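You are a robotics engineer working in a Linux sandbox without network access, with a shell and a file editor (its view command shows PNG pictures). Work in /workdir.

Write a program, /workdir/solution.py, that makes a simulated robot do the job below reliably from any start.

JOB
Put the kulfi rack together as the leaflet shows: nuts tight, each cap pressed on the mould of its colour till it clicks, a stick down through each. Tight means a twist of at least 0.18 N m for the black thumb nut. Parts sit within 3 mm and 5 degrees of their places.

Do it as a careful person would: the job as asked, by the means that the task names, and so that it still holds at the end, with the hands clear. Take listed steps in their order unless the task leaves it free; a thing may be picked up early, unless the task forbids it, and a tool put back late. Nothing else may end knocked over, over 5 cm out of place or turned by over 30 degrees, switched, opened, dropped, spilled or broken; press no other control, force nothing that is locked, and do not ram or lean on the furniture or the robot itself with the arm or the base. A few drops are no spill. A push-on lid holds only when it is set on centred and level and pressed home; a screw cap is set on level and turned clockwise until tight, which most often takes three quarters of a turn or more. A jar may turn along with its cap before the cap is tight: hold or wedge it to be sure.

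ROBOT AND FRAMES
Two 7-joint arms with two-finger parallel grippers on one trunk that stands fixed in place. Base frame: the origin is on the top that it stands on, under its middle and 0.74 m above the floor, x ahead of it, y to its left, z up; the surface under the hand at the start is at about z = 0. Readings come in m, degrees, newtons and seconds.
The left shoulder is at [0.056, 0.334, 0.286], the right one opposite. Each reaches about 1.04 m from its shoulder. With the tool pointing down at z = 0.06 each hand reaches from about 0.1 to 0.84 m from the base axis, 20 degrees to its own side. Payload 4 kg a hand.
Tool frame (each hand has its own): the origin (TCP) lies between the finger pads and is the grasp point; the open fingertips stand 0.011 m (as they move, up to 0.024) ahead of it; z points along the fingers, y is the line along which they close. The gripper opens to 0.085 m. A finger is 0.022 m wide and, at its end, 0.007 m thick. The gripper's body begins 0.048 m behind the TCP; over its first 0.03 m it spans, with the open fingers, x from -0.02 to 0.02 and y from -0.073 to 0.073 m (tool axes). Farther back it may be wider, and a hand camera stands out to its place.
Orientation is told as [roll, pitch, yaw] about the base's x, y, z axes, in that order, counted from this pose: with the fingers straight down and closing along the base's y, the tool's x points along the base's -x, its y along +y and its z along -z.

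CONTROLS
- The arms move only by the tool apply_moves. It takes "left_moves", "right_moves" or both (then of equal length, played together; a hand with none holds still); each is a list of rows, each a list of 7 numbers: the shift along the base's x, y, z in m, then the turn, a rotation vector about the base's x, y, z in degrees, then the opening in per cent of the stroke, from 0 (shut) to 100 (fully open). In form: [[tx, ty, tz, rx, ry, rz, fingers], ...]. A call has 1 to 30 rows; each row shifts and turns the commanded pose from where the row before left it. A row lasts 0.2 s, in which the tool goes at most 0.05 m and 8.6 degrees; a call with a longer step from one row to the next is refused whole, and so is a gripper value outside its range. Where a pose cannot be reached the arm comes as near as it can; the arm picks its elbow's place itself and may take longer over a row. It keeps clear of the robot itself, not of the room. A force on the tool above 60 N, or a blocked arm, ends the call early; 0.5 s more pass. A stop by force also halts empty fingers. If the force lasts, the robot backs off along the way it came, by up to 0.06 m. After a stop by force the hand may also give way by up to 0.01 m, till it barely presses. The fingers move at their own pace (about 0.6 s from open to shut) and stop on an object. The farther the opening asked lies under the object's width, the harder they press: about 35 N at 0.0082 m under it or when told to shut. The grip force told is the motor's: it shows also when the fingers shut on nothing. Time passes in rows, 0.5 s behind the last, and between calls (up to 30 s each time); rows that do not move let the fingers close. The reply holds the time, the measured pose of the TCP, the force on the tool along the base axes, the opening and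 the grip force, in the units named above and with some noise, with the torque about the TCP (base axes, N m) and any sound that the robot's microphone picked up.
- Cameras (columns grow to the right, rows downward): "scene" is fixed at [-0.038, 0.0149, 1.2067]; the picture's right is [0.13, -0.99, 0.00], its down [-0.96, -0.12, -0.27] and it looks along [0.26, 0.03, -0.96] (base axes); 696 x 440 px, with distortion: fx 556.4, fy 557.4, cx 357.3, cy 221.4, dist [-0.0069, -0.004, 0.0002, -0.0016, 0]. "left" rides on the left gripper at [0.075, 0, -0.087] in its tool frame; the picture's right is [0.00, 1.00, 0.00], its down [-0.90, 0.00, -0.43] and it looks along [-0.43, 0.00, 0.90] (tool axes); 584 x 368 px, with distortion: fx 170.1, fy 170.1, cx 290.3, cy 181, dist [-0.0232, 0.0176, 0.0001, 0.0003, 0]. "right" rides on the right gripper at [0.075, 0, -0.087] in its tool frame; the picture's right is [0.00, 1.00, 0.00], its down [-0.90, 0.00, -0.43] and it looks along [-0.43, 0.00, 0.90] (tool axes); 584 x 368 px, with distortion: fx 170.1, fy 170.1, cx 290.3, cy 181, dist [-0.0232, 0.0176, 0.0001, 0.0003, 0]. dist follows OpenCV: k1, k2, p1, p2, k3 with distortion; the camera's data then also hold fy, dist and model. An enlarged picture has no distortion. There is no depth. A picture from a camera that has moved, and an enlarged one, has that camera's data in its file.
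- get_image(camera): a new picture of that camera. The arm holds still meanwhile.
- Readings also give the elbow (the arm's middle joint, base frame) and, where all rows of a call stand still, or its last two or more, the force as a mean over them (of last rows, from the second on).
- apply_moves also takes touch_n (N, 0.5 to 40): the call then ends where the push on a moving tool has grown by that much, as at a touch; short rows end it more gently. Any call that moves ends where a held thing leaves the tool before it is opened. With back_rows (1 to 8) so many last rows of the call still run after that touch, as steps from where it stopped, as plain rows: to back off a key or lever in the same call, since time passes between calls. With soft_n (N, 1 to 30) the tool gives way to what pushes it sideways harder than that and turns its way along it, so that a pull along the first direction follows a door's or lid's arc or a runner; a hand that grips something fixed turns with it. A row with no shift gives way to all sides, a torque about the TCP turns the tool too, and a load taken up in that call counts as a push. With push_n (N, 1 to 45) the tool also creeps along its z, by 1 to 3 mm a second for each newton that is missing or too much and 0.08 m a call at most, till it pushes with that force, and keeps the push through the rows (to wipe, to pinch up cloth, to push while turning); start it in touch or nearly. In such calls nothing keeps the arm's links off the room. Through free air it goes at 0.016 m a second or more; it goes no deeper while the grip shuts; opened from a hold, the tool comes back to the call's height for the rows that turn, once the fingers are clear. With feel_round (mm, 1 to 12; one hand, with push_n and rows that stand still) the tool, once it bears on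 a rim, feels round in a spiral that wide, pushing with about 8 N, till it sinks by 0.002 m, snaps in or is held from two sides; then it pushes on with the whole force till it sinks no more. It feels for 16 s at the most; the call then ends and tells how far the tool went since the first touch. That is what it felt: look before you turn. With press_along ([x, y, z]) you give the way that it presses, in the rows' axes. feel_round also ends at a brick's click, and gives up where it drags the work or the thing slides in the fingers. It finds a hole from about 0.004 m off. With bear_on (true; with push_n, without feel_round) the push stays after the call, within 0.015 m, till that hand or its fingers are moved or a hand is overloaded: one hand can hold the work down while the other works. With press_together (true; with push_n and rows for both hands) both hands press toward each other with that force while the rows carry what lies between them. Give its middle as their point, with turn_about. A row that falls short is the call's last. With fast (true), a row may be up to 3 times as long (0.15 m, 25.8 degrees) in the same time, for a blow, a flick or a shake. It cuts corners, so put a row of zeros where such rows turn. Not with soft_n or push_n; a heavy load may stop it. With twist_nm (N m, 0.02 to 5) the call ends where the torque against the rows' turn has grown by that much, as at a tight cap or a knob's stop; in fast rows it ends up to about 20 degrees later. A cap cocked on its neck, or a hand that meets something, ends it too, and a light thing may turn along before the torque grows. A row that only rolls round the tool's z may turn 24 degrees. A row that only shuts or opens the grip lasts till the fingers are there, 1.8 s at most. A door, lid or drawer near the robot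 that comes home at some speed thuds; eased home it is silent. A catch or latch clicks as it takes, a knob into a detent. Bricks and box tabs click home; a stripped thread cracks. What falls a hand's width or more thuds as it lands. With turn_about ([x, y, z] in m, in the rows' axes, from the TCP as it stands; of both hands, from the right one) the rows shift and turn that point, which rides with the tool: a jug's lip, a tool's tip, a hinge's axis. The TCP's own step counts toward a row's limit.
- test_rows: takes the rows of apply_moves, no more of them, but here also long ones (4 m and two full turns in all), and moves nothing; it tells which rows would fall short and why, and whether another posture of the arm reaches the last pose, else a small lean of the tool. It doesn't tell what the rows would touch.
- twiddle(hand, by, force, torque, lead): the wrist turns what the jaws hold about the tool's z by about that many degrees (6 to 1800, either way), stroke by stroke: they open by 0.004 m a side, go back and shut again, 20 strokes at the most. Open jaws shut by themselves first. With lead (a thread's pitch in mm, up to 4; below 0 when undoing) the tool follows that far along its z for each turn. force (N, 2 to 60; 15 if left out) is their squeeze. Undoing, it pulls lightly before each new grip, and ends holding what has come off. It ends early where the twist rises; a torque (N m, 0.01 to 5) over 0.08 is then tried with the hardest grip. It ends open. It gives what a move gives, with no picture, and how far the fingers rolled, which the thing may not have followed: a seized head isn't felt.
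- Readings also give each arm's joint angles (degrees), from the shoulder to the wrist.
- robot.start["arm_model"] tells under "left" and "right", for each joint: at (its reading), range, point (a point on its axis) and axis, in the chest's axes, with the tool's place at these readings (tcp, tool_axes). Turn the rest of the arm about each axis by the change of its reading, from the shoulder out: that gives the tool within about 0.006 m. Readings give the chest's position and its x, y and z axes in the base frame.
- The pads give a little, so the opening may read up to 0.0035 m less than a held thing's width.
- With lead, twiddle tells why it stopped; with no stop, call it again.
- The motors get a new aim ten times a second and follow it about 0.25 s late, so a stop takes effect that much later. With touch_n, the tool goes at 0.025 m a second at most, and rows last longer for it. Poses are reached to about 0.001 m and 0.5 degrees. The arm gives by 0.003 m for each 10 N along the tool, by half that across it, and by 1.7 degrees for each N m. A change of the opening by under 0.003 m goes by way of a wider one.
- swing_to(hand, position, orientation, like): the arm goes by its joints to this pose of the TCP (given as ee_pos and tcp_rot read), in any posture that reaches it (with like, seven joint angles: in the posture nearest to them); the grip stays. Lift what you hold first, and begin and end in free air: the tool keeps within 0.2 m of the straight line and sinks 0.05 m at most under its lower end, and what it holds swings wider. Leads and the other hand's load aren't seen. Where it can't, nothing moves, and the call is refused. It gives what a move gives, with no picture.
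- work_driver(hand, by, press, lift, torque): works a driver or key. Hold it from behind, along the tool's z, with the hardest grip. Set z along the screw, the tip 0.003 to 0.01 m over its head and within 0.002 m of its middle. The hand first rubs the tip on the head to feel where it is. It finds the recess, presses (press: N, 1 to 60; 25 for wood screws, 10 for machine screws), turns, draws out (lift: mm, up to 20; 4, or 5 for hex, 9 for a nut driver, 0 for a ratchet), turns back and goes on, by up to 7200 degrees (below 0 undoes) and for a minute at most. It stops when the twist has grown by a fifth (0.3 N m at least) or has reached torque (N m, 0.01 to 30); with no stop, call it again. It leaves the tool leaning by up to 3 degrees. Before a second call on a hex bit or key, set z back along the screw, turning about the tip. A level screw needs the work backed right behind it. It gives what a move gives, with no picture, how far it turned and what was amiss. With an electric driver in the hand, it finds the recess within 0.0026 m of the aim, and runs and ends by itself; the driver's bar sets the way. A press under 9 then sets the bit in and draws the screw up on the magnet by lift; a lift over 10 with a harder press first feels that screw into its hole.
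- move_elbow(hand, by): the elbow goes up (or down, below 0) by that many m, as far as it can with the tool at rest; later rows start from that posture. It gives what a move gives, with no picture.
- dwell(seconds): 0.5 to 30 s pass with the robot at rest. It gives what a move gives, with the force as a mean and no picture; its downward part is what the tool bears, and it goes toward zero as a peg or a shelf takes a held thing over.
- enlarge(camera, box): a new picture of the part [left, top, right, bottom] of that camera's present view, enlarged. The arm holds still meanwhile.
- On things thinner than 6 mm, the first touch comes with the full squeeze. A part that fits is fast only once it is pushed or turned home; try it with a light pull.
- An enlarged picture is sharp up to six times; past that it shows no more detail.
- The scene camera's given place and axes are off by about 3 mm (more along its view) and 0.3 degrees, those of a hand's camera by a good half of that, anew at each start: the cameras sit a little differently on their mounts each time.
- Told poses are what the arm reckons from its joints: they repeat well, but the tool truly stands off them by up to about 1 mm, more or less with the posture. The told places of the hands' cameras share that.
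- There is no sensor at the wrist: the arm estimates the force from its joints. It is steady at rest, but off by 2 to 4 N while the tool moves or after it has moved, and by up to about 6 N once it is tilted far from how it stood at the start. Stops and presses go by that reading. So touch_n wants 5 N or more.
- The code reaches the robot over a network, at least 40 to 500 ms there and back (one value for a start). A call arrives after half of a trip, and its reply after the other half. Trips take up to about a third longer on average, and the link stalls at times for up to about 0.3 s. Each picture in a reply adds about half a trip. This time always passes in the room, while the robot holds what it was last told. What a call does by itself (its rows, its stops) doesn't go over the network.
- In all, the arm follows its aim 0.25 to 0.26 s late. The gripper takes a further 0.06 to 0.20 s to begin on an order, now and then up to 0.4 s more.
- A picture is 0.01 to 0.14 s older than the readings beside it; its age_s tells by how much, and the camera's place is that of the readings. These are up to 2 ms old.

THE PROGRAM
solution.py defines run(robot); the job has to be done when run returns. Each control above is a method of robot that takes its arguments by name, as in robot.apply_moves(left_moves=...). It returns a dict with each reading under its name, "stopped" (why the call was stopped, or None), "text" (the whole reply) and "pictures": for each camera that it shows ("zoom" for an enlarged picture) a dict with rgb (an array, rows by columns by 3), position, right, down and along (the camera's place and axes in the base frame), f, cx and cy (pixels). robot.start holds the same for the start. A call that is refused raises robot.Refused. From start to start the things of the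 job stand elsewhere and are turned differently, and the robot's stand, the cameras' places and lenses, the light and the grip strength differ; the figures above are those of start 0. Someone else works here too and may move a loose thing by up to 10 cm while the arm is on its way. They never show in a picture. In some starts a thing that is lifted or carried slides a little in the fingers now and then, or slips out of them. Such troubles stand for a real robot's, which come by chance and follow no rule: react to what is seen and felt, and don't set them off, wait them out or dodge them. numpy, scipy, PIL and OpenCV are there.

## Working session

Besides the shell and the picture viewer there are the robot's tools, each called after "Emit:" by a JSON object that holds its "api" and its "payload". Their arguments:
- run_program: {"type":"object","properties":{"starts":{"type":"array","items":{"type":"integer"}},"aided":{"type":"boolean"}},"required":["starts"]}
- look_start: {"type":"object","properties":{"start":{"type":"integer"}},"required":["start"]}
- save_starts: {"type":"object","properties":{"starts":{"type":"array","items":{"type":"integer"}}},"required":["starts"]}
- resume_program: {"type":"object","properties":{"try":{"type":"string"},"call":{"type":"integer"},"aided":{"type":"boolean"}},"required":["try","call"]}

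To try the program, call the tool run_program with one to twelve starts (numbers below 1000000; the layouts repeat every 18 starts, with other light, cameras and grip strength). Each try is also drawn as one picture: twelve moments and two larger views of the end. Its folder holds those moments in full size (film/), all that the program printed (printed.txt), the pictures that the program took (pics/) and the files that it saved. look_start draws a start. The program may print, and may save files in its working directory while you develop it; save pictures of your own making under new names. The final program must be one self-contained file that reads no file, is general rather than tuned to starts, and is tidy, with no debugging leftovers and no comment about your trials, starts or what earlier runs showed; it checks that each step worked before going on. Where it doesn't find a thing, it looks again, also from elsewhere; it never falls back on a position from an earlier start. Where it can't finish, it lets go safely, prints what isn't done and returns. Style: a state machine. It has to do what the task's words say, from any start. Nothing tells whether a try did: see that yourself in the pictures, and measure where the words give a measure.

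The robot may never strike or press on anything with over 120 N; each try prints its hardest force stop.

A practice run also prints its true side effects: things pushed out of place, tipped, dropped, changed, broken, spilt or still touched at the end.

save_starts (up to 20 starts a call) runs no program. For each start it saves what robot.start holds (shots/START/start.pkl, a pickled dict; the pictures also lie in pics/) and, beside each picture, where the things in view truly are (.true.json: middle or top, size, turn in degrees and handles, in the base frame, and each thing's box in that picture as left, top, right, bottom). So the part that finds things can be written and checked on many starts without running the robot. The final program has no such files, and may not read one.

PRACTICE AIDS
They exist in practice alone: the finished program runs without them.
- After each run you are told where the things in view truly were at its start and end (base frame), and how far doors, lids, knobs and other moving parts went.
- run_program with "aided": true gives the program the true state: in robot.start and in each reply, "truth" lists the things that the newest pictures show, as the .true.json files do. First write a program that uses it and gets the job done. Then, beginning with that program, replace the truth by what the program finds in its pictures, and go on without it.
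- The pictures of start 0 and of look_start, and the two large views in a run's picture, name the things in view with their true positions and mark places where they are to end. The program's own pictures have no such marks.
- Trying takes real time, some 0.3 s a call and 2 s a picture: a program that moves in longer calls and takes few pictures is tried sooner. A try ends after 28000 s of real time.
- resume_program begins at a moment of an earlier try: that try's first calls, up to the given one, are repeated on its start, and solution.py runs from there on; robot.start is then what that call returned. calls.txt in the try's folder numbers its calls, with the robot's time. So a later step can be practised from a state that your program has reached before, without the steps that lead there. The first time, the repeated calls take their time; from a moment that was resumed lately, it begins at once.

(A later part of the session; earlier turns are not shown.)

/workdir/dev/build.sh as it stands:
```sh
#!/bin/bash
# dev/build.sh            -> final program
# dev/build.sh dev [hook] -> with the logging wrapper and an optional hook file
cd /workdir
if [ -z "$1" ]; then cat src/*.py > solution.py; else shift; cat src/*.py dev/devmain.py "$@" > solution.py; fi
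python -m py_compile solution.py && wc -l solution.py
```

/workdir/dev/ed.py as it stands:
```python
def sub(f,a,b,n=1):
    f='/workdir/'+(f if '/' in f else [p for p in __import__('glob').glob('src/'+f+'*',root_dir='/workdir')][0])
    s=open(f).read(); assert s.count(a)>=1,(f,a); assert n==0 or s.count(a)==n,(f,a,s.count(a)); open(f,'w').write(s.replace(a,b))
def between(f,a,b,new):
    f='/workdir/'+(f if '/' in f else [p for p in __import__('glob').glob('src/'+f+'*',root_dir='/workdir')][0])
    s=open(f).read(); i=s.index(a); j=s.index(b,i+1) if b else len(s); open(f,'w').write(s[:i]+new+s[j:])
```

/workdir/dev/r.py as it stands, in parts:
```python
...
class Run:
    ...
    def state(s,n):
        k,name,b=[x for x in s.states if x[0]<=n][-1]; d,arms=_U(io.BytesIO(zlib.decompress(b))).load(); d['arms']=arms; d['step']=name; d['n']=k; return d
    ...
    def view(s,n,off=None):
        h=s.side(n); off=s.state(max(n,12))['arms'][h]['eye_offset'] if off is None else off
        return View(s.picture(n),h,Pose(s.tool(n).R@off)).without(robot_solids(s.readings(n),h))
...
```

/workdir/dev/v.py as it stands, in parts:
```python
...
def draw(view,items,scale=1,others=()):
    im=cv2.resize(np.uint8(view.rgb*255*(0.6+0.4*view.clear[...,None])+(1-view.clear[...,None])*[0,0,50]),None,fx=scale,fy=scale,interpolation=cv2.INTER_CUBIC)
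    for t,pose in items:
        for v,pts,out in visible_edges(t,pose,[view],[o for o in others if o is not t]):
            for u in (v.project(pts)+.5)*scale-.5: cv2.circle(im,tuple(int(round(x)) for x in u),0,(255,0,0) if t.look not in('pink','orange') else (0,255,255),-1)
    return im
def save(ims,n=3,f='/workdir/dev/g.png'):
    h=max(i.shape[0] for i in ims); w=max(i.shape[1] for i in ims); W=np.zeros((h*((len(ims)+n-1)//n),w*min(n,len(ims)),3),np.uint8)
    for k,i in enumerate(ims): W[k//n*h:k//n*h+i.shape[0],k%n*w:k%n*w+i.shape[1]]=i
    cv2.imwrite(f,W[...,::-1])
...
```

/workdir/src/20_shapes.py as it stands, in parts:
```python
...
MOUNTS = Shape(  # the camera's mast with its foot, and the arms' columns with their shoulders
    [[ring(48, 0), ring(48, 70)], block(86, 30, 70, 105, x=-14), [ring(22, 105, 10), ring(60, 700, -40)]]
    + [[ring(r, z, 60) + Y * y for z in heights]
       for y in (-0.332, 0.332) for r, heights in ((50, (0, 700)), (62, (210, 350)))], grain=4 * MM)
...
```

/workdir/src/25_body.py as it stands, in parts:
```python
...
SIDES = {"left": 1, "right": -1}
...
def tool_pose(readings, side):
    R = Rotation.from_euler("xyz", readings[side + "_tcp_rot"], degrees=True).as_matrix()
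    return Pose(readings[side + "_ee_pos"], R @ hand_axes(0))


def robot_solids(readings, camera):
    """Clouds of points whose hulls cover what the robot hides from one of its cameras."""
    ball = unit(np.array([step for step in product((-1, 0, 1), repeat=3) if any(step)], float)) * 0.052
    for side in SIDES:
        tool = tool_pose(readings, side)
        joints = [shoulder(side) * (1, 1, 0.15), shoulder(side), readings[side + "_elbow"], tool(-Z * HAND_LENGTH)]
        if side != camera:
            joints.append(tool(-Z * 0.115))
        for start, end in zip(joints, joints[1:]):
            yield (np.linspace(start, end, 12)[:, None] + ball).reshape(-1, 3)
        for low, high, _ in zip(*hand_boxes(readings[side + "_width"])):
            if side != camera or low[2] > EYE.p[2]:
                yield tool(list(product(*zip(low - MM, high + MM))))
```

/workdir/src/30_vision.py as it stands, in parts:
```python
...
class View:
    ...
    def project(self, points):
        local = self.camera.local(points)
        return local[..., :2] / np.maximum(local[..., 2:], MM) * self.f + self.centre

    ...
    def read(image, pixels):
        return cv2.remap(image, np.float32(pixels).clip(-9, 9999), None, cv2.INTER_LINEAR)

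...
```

View /workdir/runs/040_start76/film.png

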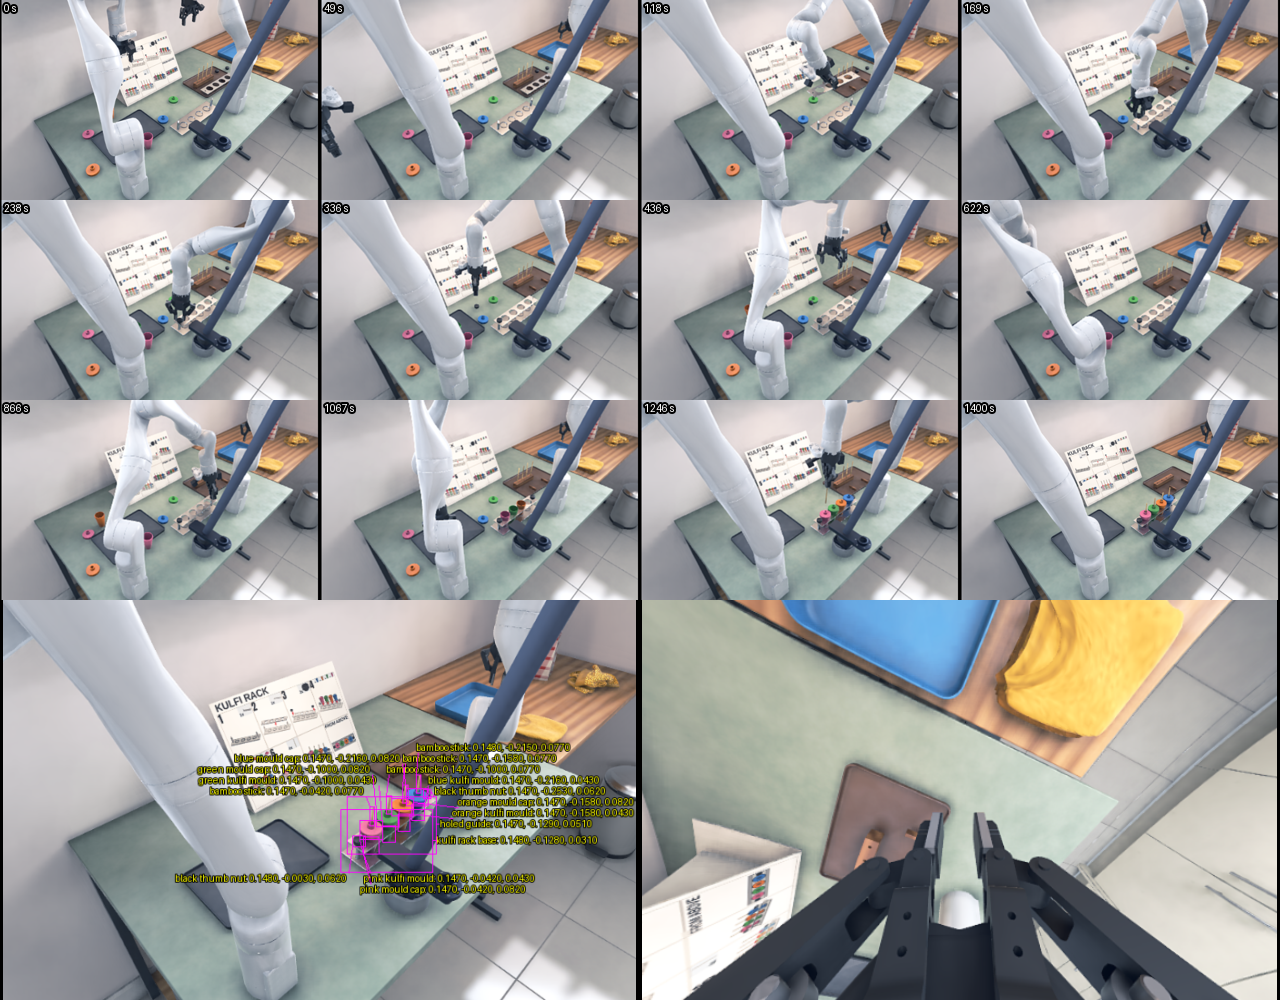

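```bash
cd /workdir; cat dev/h_tight.py; ls runs | tail -20; for r in runs/038* runs/039*; do echo $r; cat $r/printed.txt | tail -30; done
```

```text
def run(robot):
    global REC
    REC = Rec(robot); REC.start = dict(REC.start, pictures={s: dict(f=170.1, cx=290.3, cy=181., rgb=np.zeros((368, 584, 3))) for s in SIDES})
    job = Job(REC); a = min(job.arms.values(), key=lambda a: a.pose.p[2]); L = job.link
    def nut():
        T = L.call('get_image', camera=a.side)['truth']; T = T['things'] if isinstance(T, dict) else T
        n = min((t for t in T if 'nut' in t['name']), key=lambda t: norm(a.pose.p - t['centre'])); b = [t for t in T if 'base' in t['name']][0]
        nut.t = n
        return int(wrap(n['yaw'] - b['yaw'] - nut.zero)), int(b['yaw'])
    nut.zero = 0; nut.zero = nut()[0]; print(nut.t); y0 = a.pose.yaw
    def rep(tag, look=True): print(tag, f"hand {wrap(a.pose.yaw - y0):.0f} nut {nut() if look else ''} T {a.reading('ft_torque')[2]:.2f} w {a.reading('width')*1e3:.1f} g {a.reading('gripper_force'):.0f}", L.heard)
    a.opening = .0355
    a.play(a.rows_screwing(80, 8)); rep('free cw')
    a.set_fingers(.0175); a.play(a.rows_screwing(-80, 8)); rep('undone')
    a.set_fingers(.0355); a.set_fingers(.0175)
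    for k in range(22):
        a.play(a.rows_screwing(5.9, 3)); rep('step')
    for opening, step in ((.0175, 8), (0, 8), (0, 2), (0, 23)):
        a.play(a.rows_opening(.0355) + a.rows_screwing(wrap(a.pose.yaw - y0))); a.set_fingers(opening)
        a.play(a.rows_screwing(58, step)); rep(f'60deg {opening} {step}')
    a.play(a.rows_opening(.0355) + a.rows_screwing(wrap(a.pose.yaw - y0)))
    for tq in (.18, .3):
        r = L.call('twiddle', hand=a.side, by=90, force=60, torque=tq, lead=0.01); rep(f'twiddle {tq}'); print(r['stopped'], r.get('fingers rolled'))
037_start66
037_start67
037_start68
037_start69
037_start70
037_start71
038_start51
039_start59
040_start72
040_start73
040_start74
040_start75
040_start76
040_start77
040_start78
040_start79
040_start80
040_start81
040_start82
040_start83
runs/038_start51
step hand -6 nut (64, -99) T 0.07 w 25.2 g 17 
step hand -12 nut (58, -99) T -0.02 w 25.2 g 19 
step hand -18 nut (53, -99) T 0.00 w 25.2 g 18 
step hand -24 nut (46, -99) T 0.12 w 25.2 g 18 
step hand -30 nut (40, -99) T 0.03 w 25.2 g 18 
step hand -36 nut (35, -99) T 0.03 w 25.2 g 18 
step hand -41 nut (29, -99) T 0.02 w 25.2 g 18 
step hand -47 nut (23, -99) T 0.10 w 25.2 g 18 
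step hand -53 nut (17, -99) T 0.17 w 25.2 g 18 
step hand -59 nut (12, -99) T 0.10 w 25.2 g 18 
step hand -65 nut (8, -99) T 0.27 w 25.2 g 18 
step hand -71 nut (4, -99) T 0.26 w 25.2 g 18 
step hand -76 nut (2, -99) T 0.22 w 25.5 g 19 
step hand -82 nut (2, -99) T 0.14 w 26.0 g 19 
step hand -89 nut (1, -99) T 0.02 w 26.0 g 19 
step hand -94 nut (1, -99) T 0.01 w 25.5 g 18 
step hand -100 nut (1, -99) T 0.13 w 25.2 g 18 
step hand -106 nut (1, -99) T 0.37 w 25.5 g 19 
step hand -112 nut (1, -99) T 0.29 w 26.0 g 19 
step hand -118 nut (0, -99) T 0.17 w 26.0 g 19 
step hand -124 nut (0, -99) T 0.11 w 25.5 g 18 
step hand -130 nut (0, -99) T 0.12 w 25.2 g 18 
60deg 0.0175 8 hand -58 nut (0, -99) T 0.01 w 26.0 g 19 
60deg 0 8 hand -58 nut (-3, -99) T 0.06 w 26.0 g 23 
60deg 0 2 hand -58 nut (-5, -99) T 0.31 w 26.0 g 23 
60deg 0 23 hand -58 nut (-5, -99) T 0.05 w 26.0 g 23 
twiddle 0.18 hand -1 nut (-5, -99) T 0.13 w 38.7 g 0 
the twist at the wrist rose to the torque asked for 0.0
twiddle 0.3 hand -20 nut (-5, -99) T -0.05 w 39.5 g 0 
the twist at the wrist rose to the torque asked for 17.0
runs/039_start59
step hand -6 nut (73, 180) T -0.06 w 26.0 g 42 
step hand -12 nut (68, 180) T 0.06 w 26.0 g 42 
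step hand -18 nut (62, 180) T 0.21 w 26.0 g 42 
step hand -23 nut (56, 180) T 0.03 w 26.0 g 42 
step hand -29 nut (50, 180) T 0.05 w 26.0 g 42 
step hand -35 nut (44, 180) T -0.12 w 26.0 g 42 
step hand -41 nut (38, 180) T 0.01 w 26.0 g 42 
step hand -47 nut (32, 180) T 0.11 w 26.0 g 42 
step hand -53 nut (27, 180) T 0.28 w 26.0 g 42 
step hand -59 nut (21, 180) T 0.19 w 26.0 g 42 
step hand -65 nut (15, 180) T 0.14 w 26.0 g 42 
step hand -70 nut (10, 180) T 0.18 w 26.0 g 43 
step hand -76 nut (5, 180) T 0.22 w 26.0 g 42 
step hand -82 nut (5, 180) T 0.34 w 25.6 g 41 
step hand -88 nut (4, 180) T 0.35 w 25.2 g 40 
step hand -94 nut (1, 180) T 0.48 w 25.2 g 39 
step hand -100 nut (-4, 180) T 0.57 w 25.2 g 40 
step hand -105 nut (-8, 180) T 0.54 w 25.6 g 40 
step hand -111 nut (-12, 180) T 0.54 w 25.6 g 40 
step hand -117 nut (-13, 180) T 0.52 w 26.0 g 42 
step hand -123 nut (-13, 180) T 0.37 w 26.0 g 42 
step hand -129 nut (-13, 180) T 0.31 w 25.6 g 41 
60deg 0.0175 8 hand -58 nut (-15, 180) T 0.46 w 26.0 g 42 
60deg 0 8 hand -58 nut (-15, 180) T 0.50 w 25.6 g 43 
60deg 0 2 hand -58 nut (-17, 180) T 0.47 w 25.6 g 42 
60deg 0 23 hand -58 nut (-18, 180) T 0.25 w 25.6 g 42 
twiddle 0.18 hand -0 nut (-18, 180) T 0.10 w 38.4 g 0 
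the twist at the wrist rose to the torque asked for 0.0
twiddle 0.3 hand -24 nut (-18, 180) T 0.11 w 39.3 g 0 
the twist at the wrist rose to the torque asked for 21.0
```

```bash
cd /workdir
cat dev/l.sh dev/s.sh; grep -v "^      #" runs/040_start76/log.txt | awk '/#16[0-9]\]/{f=1} f' | grep -v "apply_moves" | cut -c1-220 | head -90
```

```text
#!/bin/bash
# dev/l.sh run from to : compact log between call numbers
awk -v a=$2 -v b=$3 '{ if (match($0,/#[0-9]+/)) n=substr($0,RSTART+1,RLENGTH-1)+0; if (n>=a && n<=b) print }' runs/*$1/log.txt | grep -v "review took 0" | sed -e 's/  */ /g' -e 's/bamboo//g; s/kulfi rack base//; s/stopped in row.*asked.*/STOP/; s/stopped in row.*as was.*/STOP/; s/apply_moves//; s/heard None//; s/black thumb//; s/kulfi//' | cut -c1-${4:-190}
#!/bin/bash
# dev/s.sh run from to : recovery-level log
dev/l.sh $1 $2 $3 400 | grep -E "SETBACK|examine|plan |SURVEY|review [A-Z]|SLIP|COLLECT|RESULT" | sed -E -e "s/\{'left.*//; s/([0-9])\.[0-9]*( |\])/\1\2/g; s/ yaw (-?[0-9]+) tilt / y\1 t/g; s/\*\* COLLECT.*'centre': (\[[^]]*\]).*/TRUE \1/; s/\[ /[/g; s/ \]/]/g" | cut -c1-${4:-150}
[385s #164] GRASP second nut
[388s #166] CARRY second nut
  !! SETBACK the left arm was stopped: stopped in row 8 (left hand): the held thing left the tool; the commanded pose is now the measured one {'left': [55.4, 39.2, -23.5, 86.9, 3.7, 48.9, -124.6], 'right': [-63.8, 15.0, 
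[391s #167] RECOVER second nut
    review NUT black [-18.5  -5.2   0. ] yaw 0.0 tilt 0.0 s 0.43
    review took 2.9
[393s #170] CHOOSE second nut
[393s #170] INSPECT second nut
    #172 move_elbow  -> [ 144.  -149.2  222.9] yaw 100.4 tilt 173.2 F [-1.0, -0.6, -0.9] w 0.0853 g 0.0 q3 -27.0 heard None stop 
    #177 examine 2v lead [-18.  -5.   9.] 3s NOTHING
[412s #177] CHOOSE second nut
[412s #177] INSPECT second nut
    #185 examine 4v lead [ 155. -162.   62.] 7s NOTHING
[427s #185] CHOOSE second nut
[427s #185] INSPECT second nut
    #194 examine 4v lead [ 185. -208.  122.] 6s NOTHING
[447s #194] CHOOSE second nut
[447s #194] SURVEY second nut
    review NUT black [ 305.7 -110.7   -0. ] yaw 0.0 tilt 0.0 s 0.49
    review took 9.6
[494s #216] CHOOSE second nut
[494s #216] INSPECT second nut
    #225 examine 4v lead [ 306. -111.    9.] 7s mid [ 306. -112.   13.] tilt 90 
[516s #225] CHOOSE second nut
    plan 8.8s right cost 18.1 w 0.025500000000000002 pick [300.6 -97.2  31.1] yaw -68.9 tilt 149.6 place [462.4 264.7  24.7] yaw 165.0 tilt 120.0 spot [480. 260.   0.] yaw -0.0 tilt 0.0
[516s #225] REACH second nut
    review took 0.2
[543s #234] GRASP second nut
[546s #236] CARRY second nut
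[552s #238] SET_DOWN second nut
[558s #241] RELEASE second nut
[560s #243] CHOOSE second nut
[560s #243] INSPECT second nut
    #248 swing_to  -> [ 219.9 -679.7  230.1] yaw 115.0 tilt 179.7 F [1.6, 1.7, -0.8] w 0.041 g 0.0 q3 1.7 heard None stop 
    #257 examine 4v lead [480. 260.   8.] 7s mid [481. 261.   9.] tilt 0 
[590s #257] CHOOSE second nut
    plan 26.9s left cost 16.0 w 0.025500000000000002 pick [485.  260.4  33. ] yaw 175.0 tilt 165.0 place [ 147.7 -252.6   87.6] yaw -123.3 tilt 165.0 spot None
[590s #257] REACH second nut
    review MOULD orange [430.4 237.4   0. ] yaw 0.0 tilt 0.0 s 0.42
    review took 3.6
[622s #259] CHOOSE second nut
[622s #259] INSPECT second nut
    #267 examine 4v lead [430. 237.  35.] 12s mid [429. 243.  35.] tilt 0 
[634s #267] CHOOSE second nut
    plan 23.9s left cost 16.0 w 0.025500000000000002 pick [485.  260.4  33. ] yaw 175.0 tilt 165.0 place [ 147.7 -252.6   87.6] yaw -123.3 tilt 165.0 spot None
[634s #267] REACH second nut
    review took 0.2
[674s #276] GRASP second nut
[678s #278] CARRY second nut
[682s #279] AIM second nut
[685s #284] INSERT second nut
[693s #291] SCREW second nut
[922s #385] TIGHTEN second nut
[936s #394] RELEASE second nut
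[938s #396] VERIFY second nut
[938s #398] CHOOSE pink mould
    plan 0.9s right cost 0.3 w 0.0455 pick [170.6 166.8  75.9] yaw -108.9 tilt 180.0 place [147.3 -41.4  83.9] yaw -113.1 tilt 179.9 spot None
[938s #398] REACH pink mould
    review took 0.2
[963s #409] GRASP pink mould
[966s #411] CARRY pink mould
[968s #412] AIM pink mould
[971s #417] INSERT pink mould
[980s #423] RELEASE pink mould
[982s #425] VERIFY pink mould
[982s #427] CHOOSE green mould
    plan 1.3s left cost 1.0 w 0.0455 pick [250.9 165.   79.9] yaw 135.3 tilt 180.0 place [ 145.7 -101.1   83.6] yaw 101.3 tilt 179.9 spot None
[982s #427] REACH green mould
    review took 0.2
[1004s #438] GRASP green mould
[1007s #440] CARRY green mould
    #442 move_elbow  -> [ 145.8 -101.2  176.5] yaw 101.1 tilt 179.9 F [-0.6, -1.2, -0.1] w 0.0454 g 36.5 q3 1.5 heard None stop 
[1012s #442] AIM green mould
[1015s #447] INSERT green mould
[1021s #450] RELEASE green mould
[1023s #452] VERIFY green mould
[1023s #454] CHOOSE orange mould
    plan 0.8s left cost 0.5 w 0.0455 pick [429.2 242.6  76. ] yaw 155.5 tilt 180.0 place [ 147.6 -158.4   84.8] yaw 109.5 tilt 179.9 spot None
[1023s #454] REACH orange mould
    review took 0.1
[1035s #462] GRASP orange mould
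[1038s #464] CARRY orange mould
[1041s #465] AIM orange mould
[1043s #470] INSERT orange mould
[1050s #474] RELEASE orange mould
[1052s #476] VERIFY orange mould
[1052s #478] CHOOSE blue mould
    plan 2.8s left cost 4.4 w 0.0455 pick [241.2 243.1  80.7] yaw 157.9 tilt 170.0 place [ 148.7 -214.6   85.2] yaw -131.0 tilt 170.1 spot None
[1052s #478] REACH blue mould
    review took 0.1
```

```bash
cd /workdir && for r in runs/034* runs/035* runs/037* runs/040*; do grep -h "^\[" $r/printed.txt 2>/dev/null | sed "s/; the commanded.*//; s/stopped in row [0-9]* ([a-z]* hand): //" | head -4 | while read l; do n=$(echo $l | grep -o "#[0-9]*" | head -1); echo "$(basename $r) $l $(grep -B30 -m1 -E "^\[[0-9]+s $n\] RECOVER" $r/log.txt | tail -1 | cut -d' ' -f4-)"; done; done | cut -c1-170
```

```text
034_start42 [214s #71] set_down: the spot on the table is not free guide
034_start44 [934s #500] carry: the stick for the blue cap is not in the fingers stick for the blue cap
034_start45 [558s #242] reach: the pink mould is not where it was expected pink mould
035_start48 [303s #143] reach: the second nut is not where it was expected second nut
035_start49 [291s #127] verify: the first nut does not sit in its place first nut
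035_start49 [874s #437] aim: the right arm was stopped: the held thing left the tool orange cap
035_start50 [415s #198] verify: the second nut does not sit in its place second nut
035_start50 [801s #428] reach: the orange cap is not where it was expected orange cap
035_start52 [706s #392] reach: the green cap is not where it was expected green cap
035_start53 [608s #360] reach: the green cap is not where it was expected green cap
035_start53 [742s #458] carry: the stick for the pink cap is not in the fingers stick for the pink cap
035_start53 [883s #573] carry: the stick for the blue cap is not in the fingers stick for the blue cap
035_start55 [345s #156] verify: the first nut does not sit in its place first nut
035_start55 [504s #226] verify: the first nut does not sit in its place first nut
035_start56 [254s #121] screw: the right arm was stopped: the held thing left the tool first nut
035_start57 [316s #133] verify: the first nut does not sit in its place first nut
035_start57 [534s #218] verify: the first nut does not sit in its place first nut
035_start57 [758s #299] verify: the first nut does not sit in its place first nut
035_start57 [966s #377] verify: the first nut does not sit in its place first nut
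035_start59 [387s #166] reach: the second nut is not where it was expected second nut
037_start60 [390s #167] reach: the second nut is not where it was expected second nut
037_start60 [970s #469] carry: the right arm was stopped: the held thing left the tool orange cap
037_start61 [577s #241] carry: the pink mould is not in the fingers pink mould
037_start61 [845s #385] reach: the green cap is not where it was expected green cap
037_start64 [312s #152] reach: the second nut is not where it was expected second nut
037_start67 [153s #64] reach: the first nut is not where it was expected first nut
040_start74 [150s #64] reach: the first nut is not where it was expected first nut
040_start76 [391s #167] carry: the left arm was stopped: the held thing left the tool second nut
040_start77 [566s #268] reach: the orange mould is not where it was expected orange mould
```

```bash
cd /workdir && cat dev/h_slip.py; cat dev/p3.py; cat dev/p6.py; ls dev
```

```text
# ---- practice: drops every part once, skips the screwing, and gives up single seats
P_SLIP = {GUIDE: .8, NUT: .6, MOULD: .3, CAP: .3, STICK: 1}; COLLECT = False
class S: job = None; step = None; seat = None; when = None; rng = None; fallen = None; results = []
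_get = Rec.__getattr__
def _getattr(s, name):
    f = _get(s, name)
    if name != 'apply_moves': return f
    def g(**kw):
        job = S.job
        if job and job.laden and S.when == S.step and len(kw) == 1 and (S.step != 'aim' or S.rng.random() < .6 or job.seat.shape is not STICK):
            (key, rows), = kw.items(); i = int(S.rng.integers(S.step == 'grasp', len(rows))); S.when = None
            wide = 100 * (job.move.hold.width + .012) / STROKE
            f(**{key: rows[:i] + [r[:6] + [wide] for r in (rows + [[0] * 7] * 2)[i:i + 3]]})
            r = dict(f(**{key: [[0] * 6 + rows[0][6:]]})); r['stopped'] = 'the held thing left the tool (practice)'
            S.fallen = job.move.part; S.results.append([job.seat.name, S.step, REC.n]); log('  ** SLIP', job.seat.name, S.step, i, len(rows))
            return r
        return f(**kw)
    return g
Rec.__getattr__ = _getattr
def _fallen(job, part):
    out = []
    for cam in ('scene', job.move.side):
        T = job.link.call('get_image', camera=cam)['truth']; T = T['things'] if isinstance(T, dict) else T
        for t in T:
            n = t['name']; sh = GUIDE if 'guide' in n else NUT if 'nut' in n else STICK if 'stick' in n else CAP if 'cap' in n else MOULD if 'mould' in n else None
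            if sh is part.shape and (sh not in (CAP, MOULD) or part.look in n) and all(norm(o.middle - t['centre']) > .015 for o in job.table.others(part) if o.shape is sh and o.pose.tilt < 10 and (o in job.table.fitted() or o in S.known)):
                out.append(t)
    return min(out, key=lambda t: norm(job.arm.pose.p - t['centre']), default=None)
def HOOK(job, name):
    S.job, S.step = job, name
    if S.rng is None: S.rng = np.random.default_rng(int(job.link.robot.start['pictures']['left']['rgb'].sum()) + SEED)
    if job.seat is not S.seat:
        if S.results and len(S.results[-1]) < 5 and S.seat and S.results[-1][0] == S.seat.name: S.results[-1].append(f'OK@{REC.n}' if S.seat.part else f'FAIL@{REC.n}'); log('  ** RESULT', *S.results[-1])
        S.seat = job.seat
        S.when = S.rng.choice(['grasp', 'carry', 'aim'], p=[.2, .6, .2]) if job.seat and S.rng.random() < P_SLIP[job.seat.shape] else None
    if name == 'grasp': S.known = job.table.others(job.move.part)
    if name == 'choose' and S.fallen:
        part, S.fallen = S.fallen, None; t = _fallen(job, part); arm = job.arm; ns = []
        S.results[-1].append(t and f"{np.round(np.array(t['centre'])*1e3).astype(int)} t{t.get('tilt')}")
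        if t and COLLECT:
            c = np.array(t['centre']); y0 = arm.pose.yaw; done = []
            for yaw in (0, 100, -100, 180, 50, -50):
                R = hand_axes(y0 + yaw); pose = Pose(np.r_[c[:2] + S.rng.normal(0, .02, 2), .21], R); sp = job.space(arm)
                if len(done) < 3 and all(abs(wrap(yaw - d)) > 70 for d in done) and sp.admits(pose, .02) and (legs := sp.route(arm.pose, pose)) is not None:
                    with suppress(Setback):
                        arm.follow(legs); arm.view(); arm.view(c + (part.shape.radius + .03) * np.array([X, -X, Y, -Y])); ns.append(REC.n); done.append(yaw)
        log('  ** COLLECT', ns, t); pickle.dump((REC.n, 'STATE', 'collect', dump_state(job)), REC.f)
    if name == 'screw':
        job.arm.play([job.arm.row((0, 0, 0, 0, 0, -8))] * int(min(job.stroke_arc(), 150) / 8), push_n=5, turn_about=((job.arm.pose @ job.move.grip).p - job.arm.pose.p).tolist())
        job.release(); job.table.fill(job.seat, job.move.part); job.effort = Effort(); return Step.CHOOSE
    if name == 'survey' and job.effort.surveys == 2 or name == 'choose' and job.effort.tries >= 8: name = 'finish'
    if name == 'finish' and job.seat:
        if job.laden:
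            with suppress(Setback): job.put_down_here()
        s = job.seat; job.laden = False; job.effort = Effort()
        gone = [x for x in job.table.seats if not x.part and (x is s or s.shape in (MOULD, CAP) and s.look in x.name or s.shape is GUIDE and x.shape is NUT)]
        job.table.seats = [x for x in job.table.seats if x not in gone]
        return Step.CHOOSE
_print0 = _print
def _print(*a, **k):
    if 'end' not in k:
        for r in S.results: _print0(*r)
        _print0(*a)
SEED = 0
def print(*a, **k):
    if 'file' in k: _print0(*a, **k)
# planner on the recorded drops (cached by t11): p3.py half [idx..]
import sys; B=sys.argv[1:]; sys.argv=sys.argv[:1]
exec(open('/workdir/dev/p2.py').read().split("if __name__=='__main__' and A")[0])
exec(open('/workdir/dev/r.py').read().split('\n',2)[2])
C={**pickle.load(open('/workdir/dev/drops0.pkl','rb')),**pickle.load(open('/workdir/dev/drops1.pkl','rb'))}; R={}; ims=[]
def drop_case(i):
    d,n,p,Rm=C[i]; r=R[d]=R.get(d) or Run(d); st=r.state(n); tb=st['table']; part=st['move'].part; part.pose,part.found=Pose(p,Rm),True
    for t in tb.others(part,*tb.fitted()):
        if t.shape.holds and (t.pose.tilt>20 or tb.rack.spans(t.middle)): t.found=False
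    return tb,next(s for s in tb.seats if not s.part),part
if __name__=='__main__' and B:
  for k,i in enumerate(map(int,B[1:]) if B[1:] else sorted(C)):
    if k%2!=int(B[0]): continue
    tb,seat,part=drop_case(i); p0=part.pose; t0=time.time(); ok,s=solve(tb,seat,part)
    print(i,NM[part.shape],np.round(p0(part.shape.middle)*1e3).astype(int),f't{p0.tilt:.0f}',s,f'{time.time()-t0:.0f}s',flush=True)
    if not ok: ims.append(cv2.putText(plot(tb,part,p0),f'{i} {seat.name}',(5,20),0,.6,(0,0,255)))
  if ims: save(ims[:9],3,f'/workdir/dev/g_{B[0]}.png')
# guide plans for near stands
import sys; C=sys.argv[1:]; sys.argv=sys.argv[:1]
exec(open('/workdir/dev/p5.py').read().split("if __name__=='__main__' and B")[0].replace('''split("if __name__=='__main__' and A")''','''split("if __name__=='__main__' and A")'''))
for dy in map(float,C):
  for k in (0,1,2,3,5,6,7,9,11,13,16,17):
    tb=table_of(k); d=np.array([-.1,dy,0])-stand(tb)
    for t in tb.things: t.pose=t.pose.shifted(d)
    seat=tb.seats[0]; part=tb.loose_for(seat)[0]; p=part.pose.p; ok,s=solve(tb,seat,part); print(dy,k,np.round(p[:2]*1e3),np.round(tb.rack.pose.p[:2]*1e3),s,flush=True)
ba.py
ba1.py
build.sh
collect.py
devmain.py
drops.py
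drops0.pkl
drops1.pkl
ed.py
fin.py
g.png
g2.png
g_0.png
g_1.png
g_STICK.png
g_cap.png
g_mould.png
g_nut.png
grid.py
h_probe.py
h_slip.py
h_tight.py
h_twist.py
kin0.py
l.sh
lib0.py
m0.png
m1.png
m2.png
mktables.py
mont.py
p1.py
p2.py
p3.py
p4.py
p5.py
p6.py
q.pkl
r.py
room.py
s.sh
shelf.py
smoke.py
t1.py
t10.py
t11.py
t12.py
t13.py
t2.py
t20.py
t21.py
t22.py
t23.py
t24.py
t25.py
t3.py
t30.py
t31.py
t32.py
t33.py
t34.py
t35.py
t36.py
t37.py
t38.py
t39.py
t4.py
t40.py
t41.py
t42.py
t43.py
t5.py
t6.py
t7.py
t8.py
t9.py
tables.pkl
v.py
why.py
```

```bash
cd /workdir && python - <<'E'
exec(open('dev/ed.py').read())
sub('25',"""    for side in SIDES:
        tool = tool_pose(readings, side)
        joints = [shoulder""","""    yield from map(np.vstack, MOUNTS.solids[:2])
    for side in SIDES:
        tool = tool_pose(readings, side)
        joints = [shoulder""")
E
cat > dev/t44.py <<'E'
exec(open('/workdir/dev/r.py').read())
ims=[]
for b in sys.argv[1:]:
    R=Run(b); k=[x[0] for x in R.states if x[1]=='choose'][0]; k0=[x[0] for x in R.states if x[1]=='survey'][0]
    ns=[n for n in R.pic if k0<n<=k and np.ptp(np.reshape(R.calls[n][1]['box'],(2,2))[:,0])>300]
    for n in ns:
        v=R.view(n,R.state(k)['arms'][R.side(n)]['eye_offset']); u=v.project(Z*.03)
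        if 0<u[0]<v.rgb.shape[1] and 0<u[1]<v.rgb.shape[0]: ims.append(draw(v,[]))
save(ims[:6],3)
E
python dev/t44.py 040_start76 040_start81
```

```text
(no output)
```

View /workdir/dev/g.png

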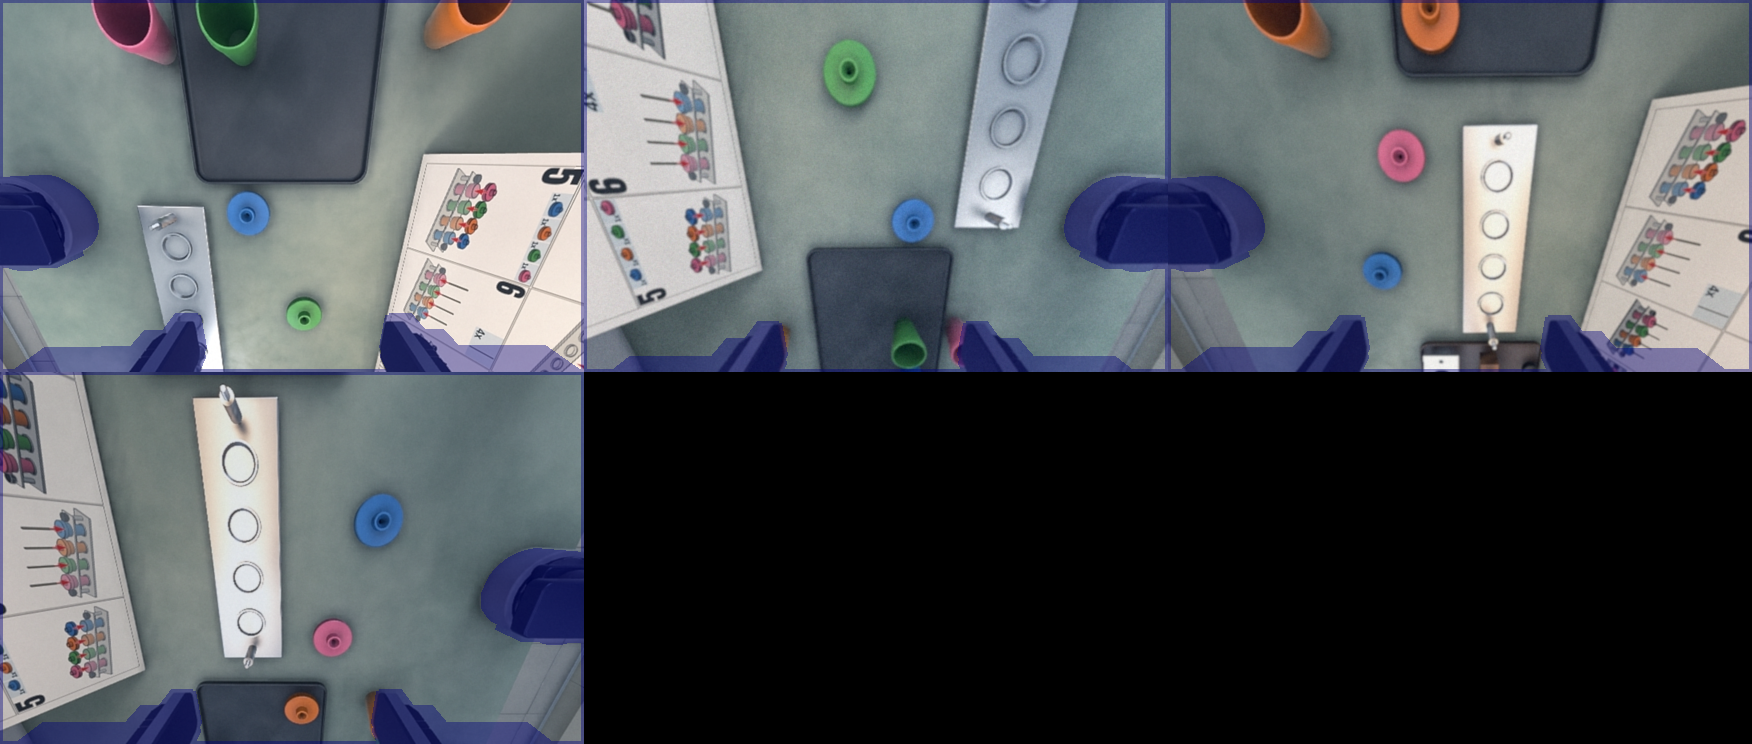

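```bash
cd /workdir && sed -i 's/^P_SLIP = .*/P_SLIP = {GUIDE: .5, NUT: .5, MOULD: .3, CAP: .3, STICK: .8}; COLLECT = False/; s/^SEED = .*/SEED = 5/' dev/h_slip.py && dev/build.sh dev && OMP_NUM_THREADS=1 python dev/smoke.py 8 | tail -2 && dev/build.sh dev dev/h_slip.py
```

```text
2060 solution.py
The kulfi rack is put together.
t 360.5999999999881 calls 480 cpu 27
2128 solution.py
```

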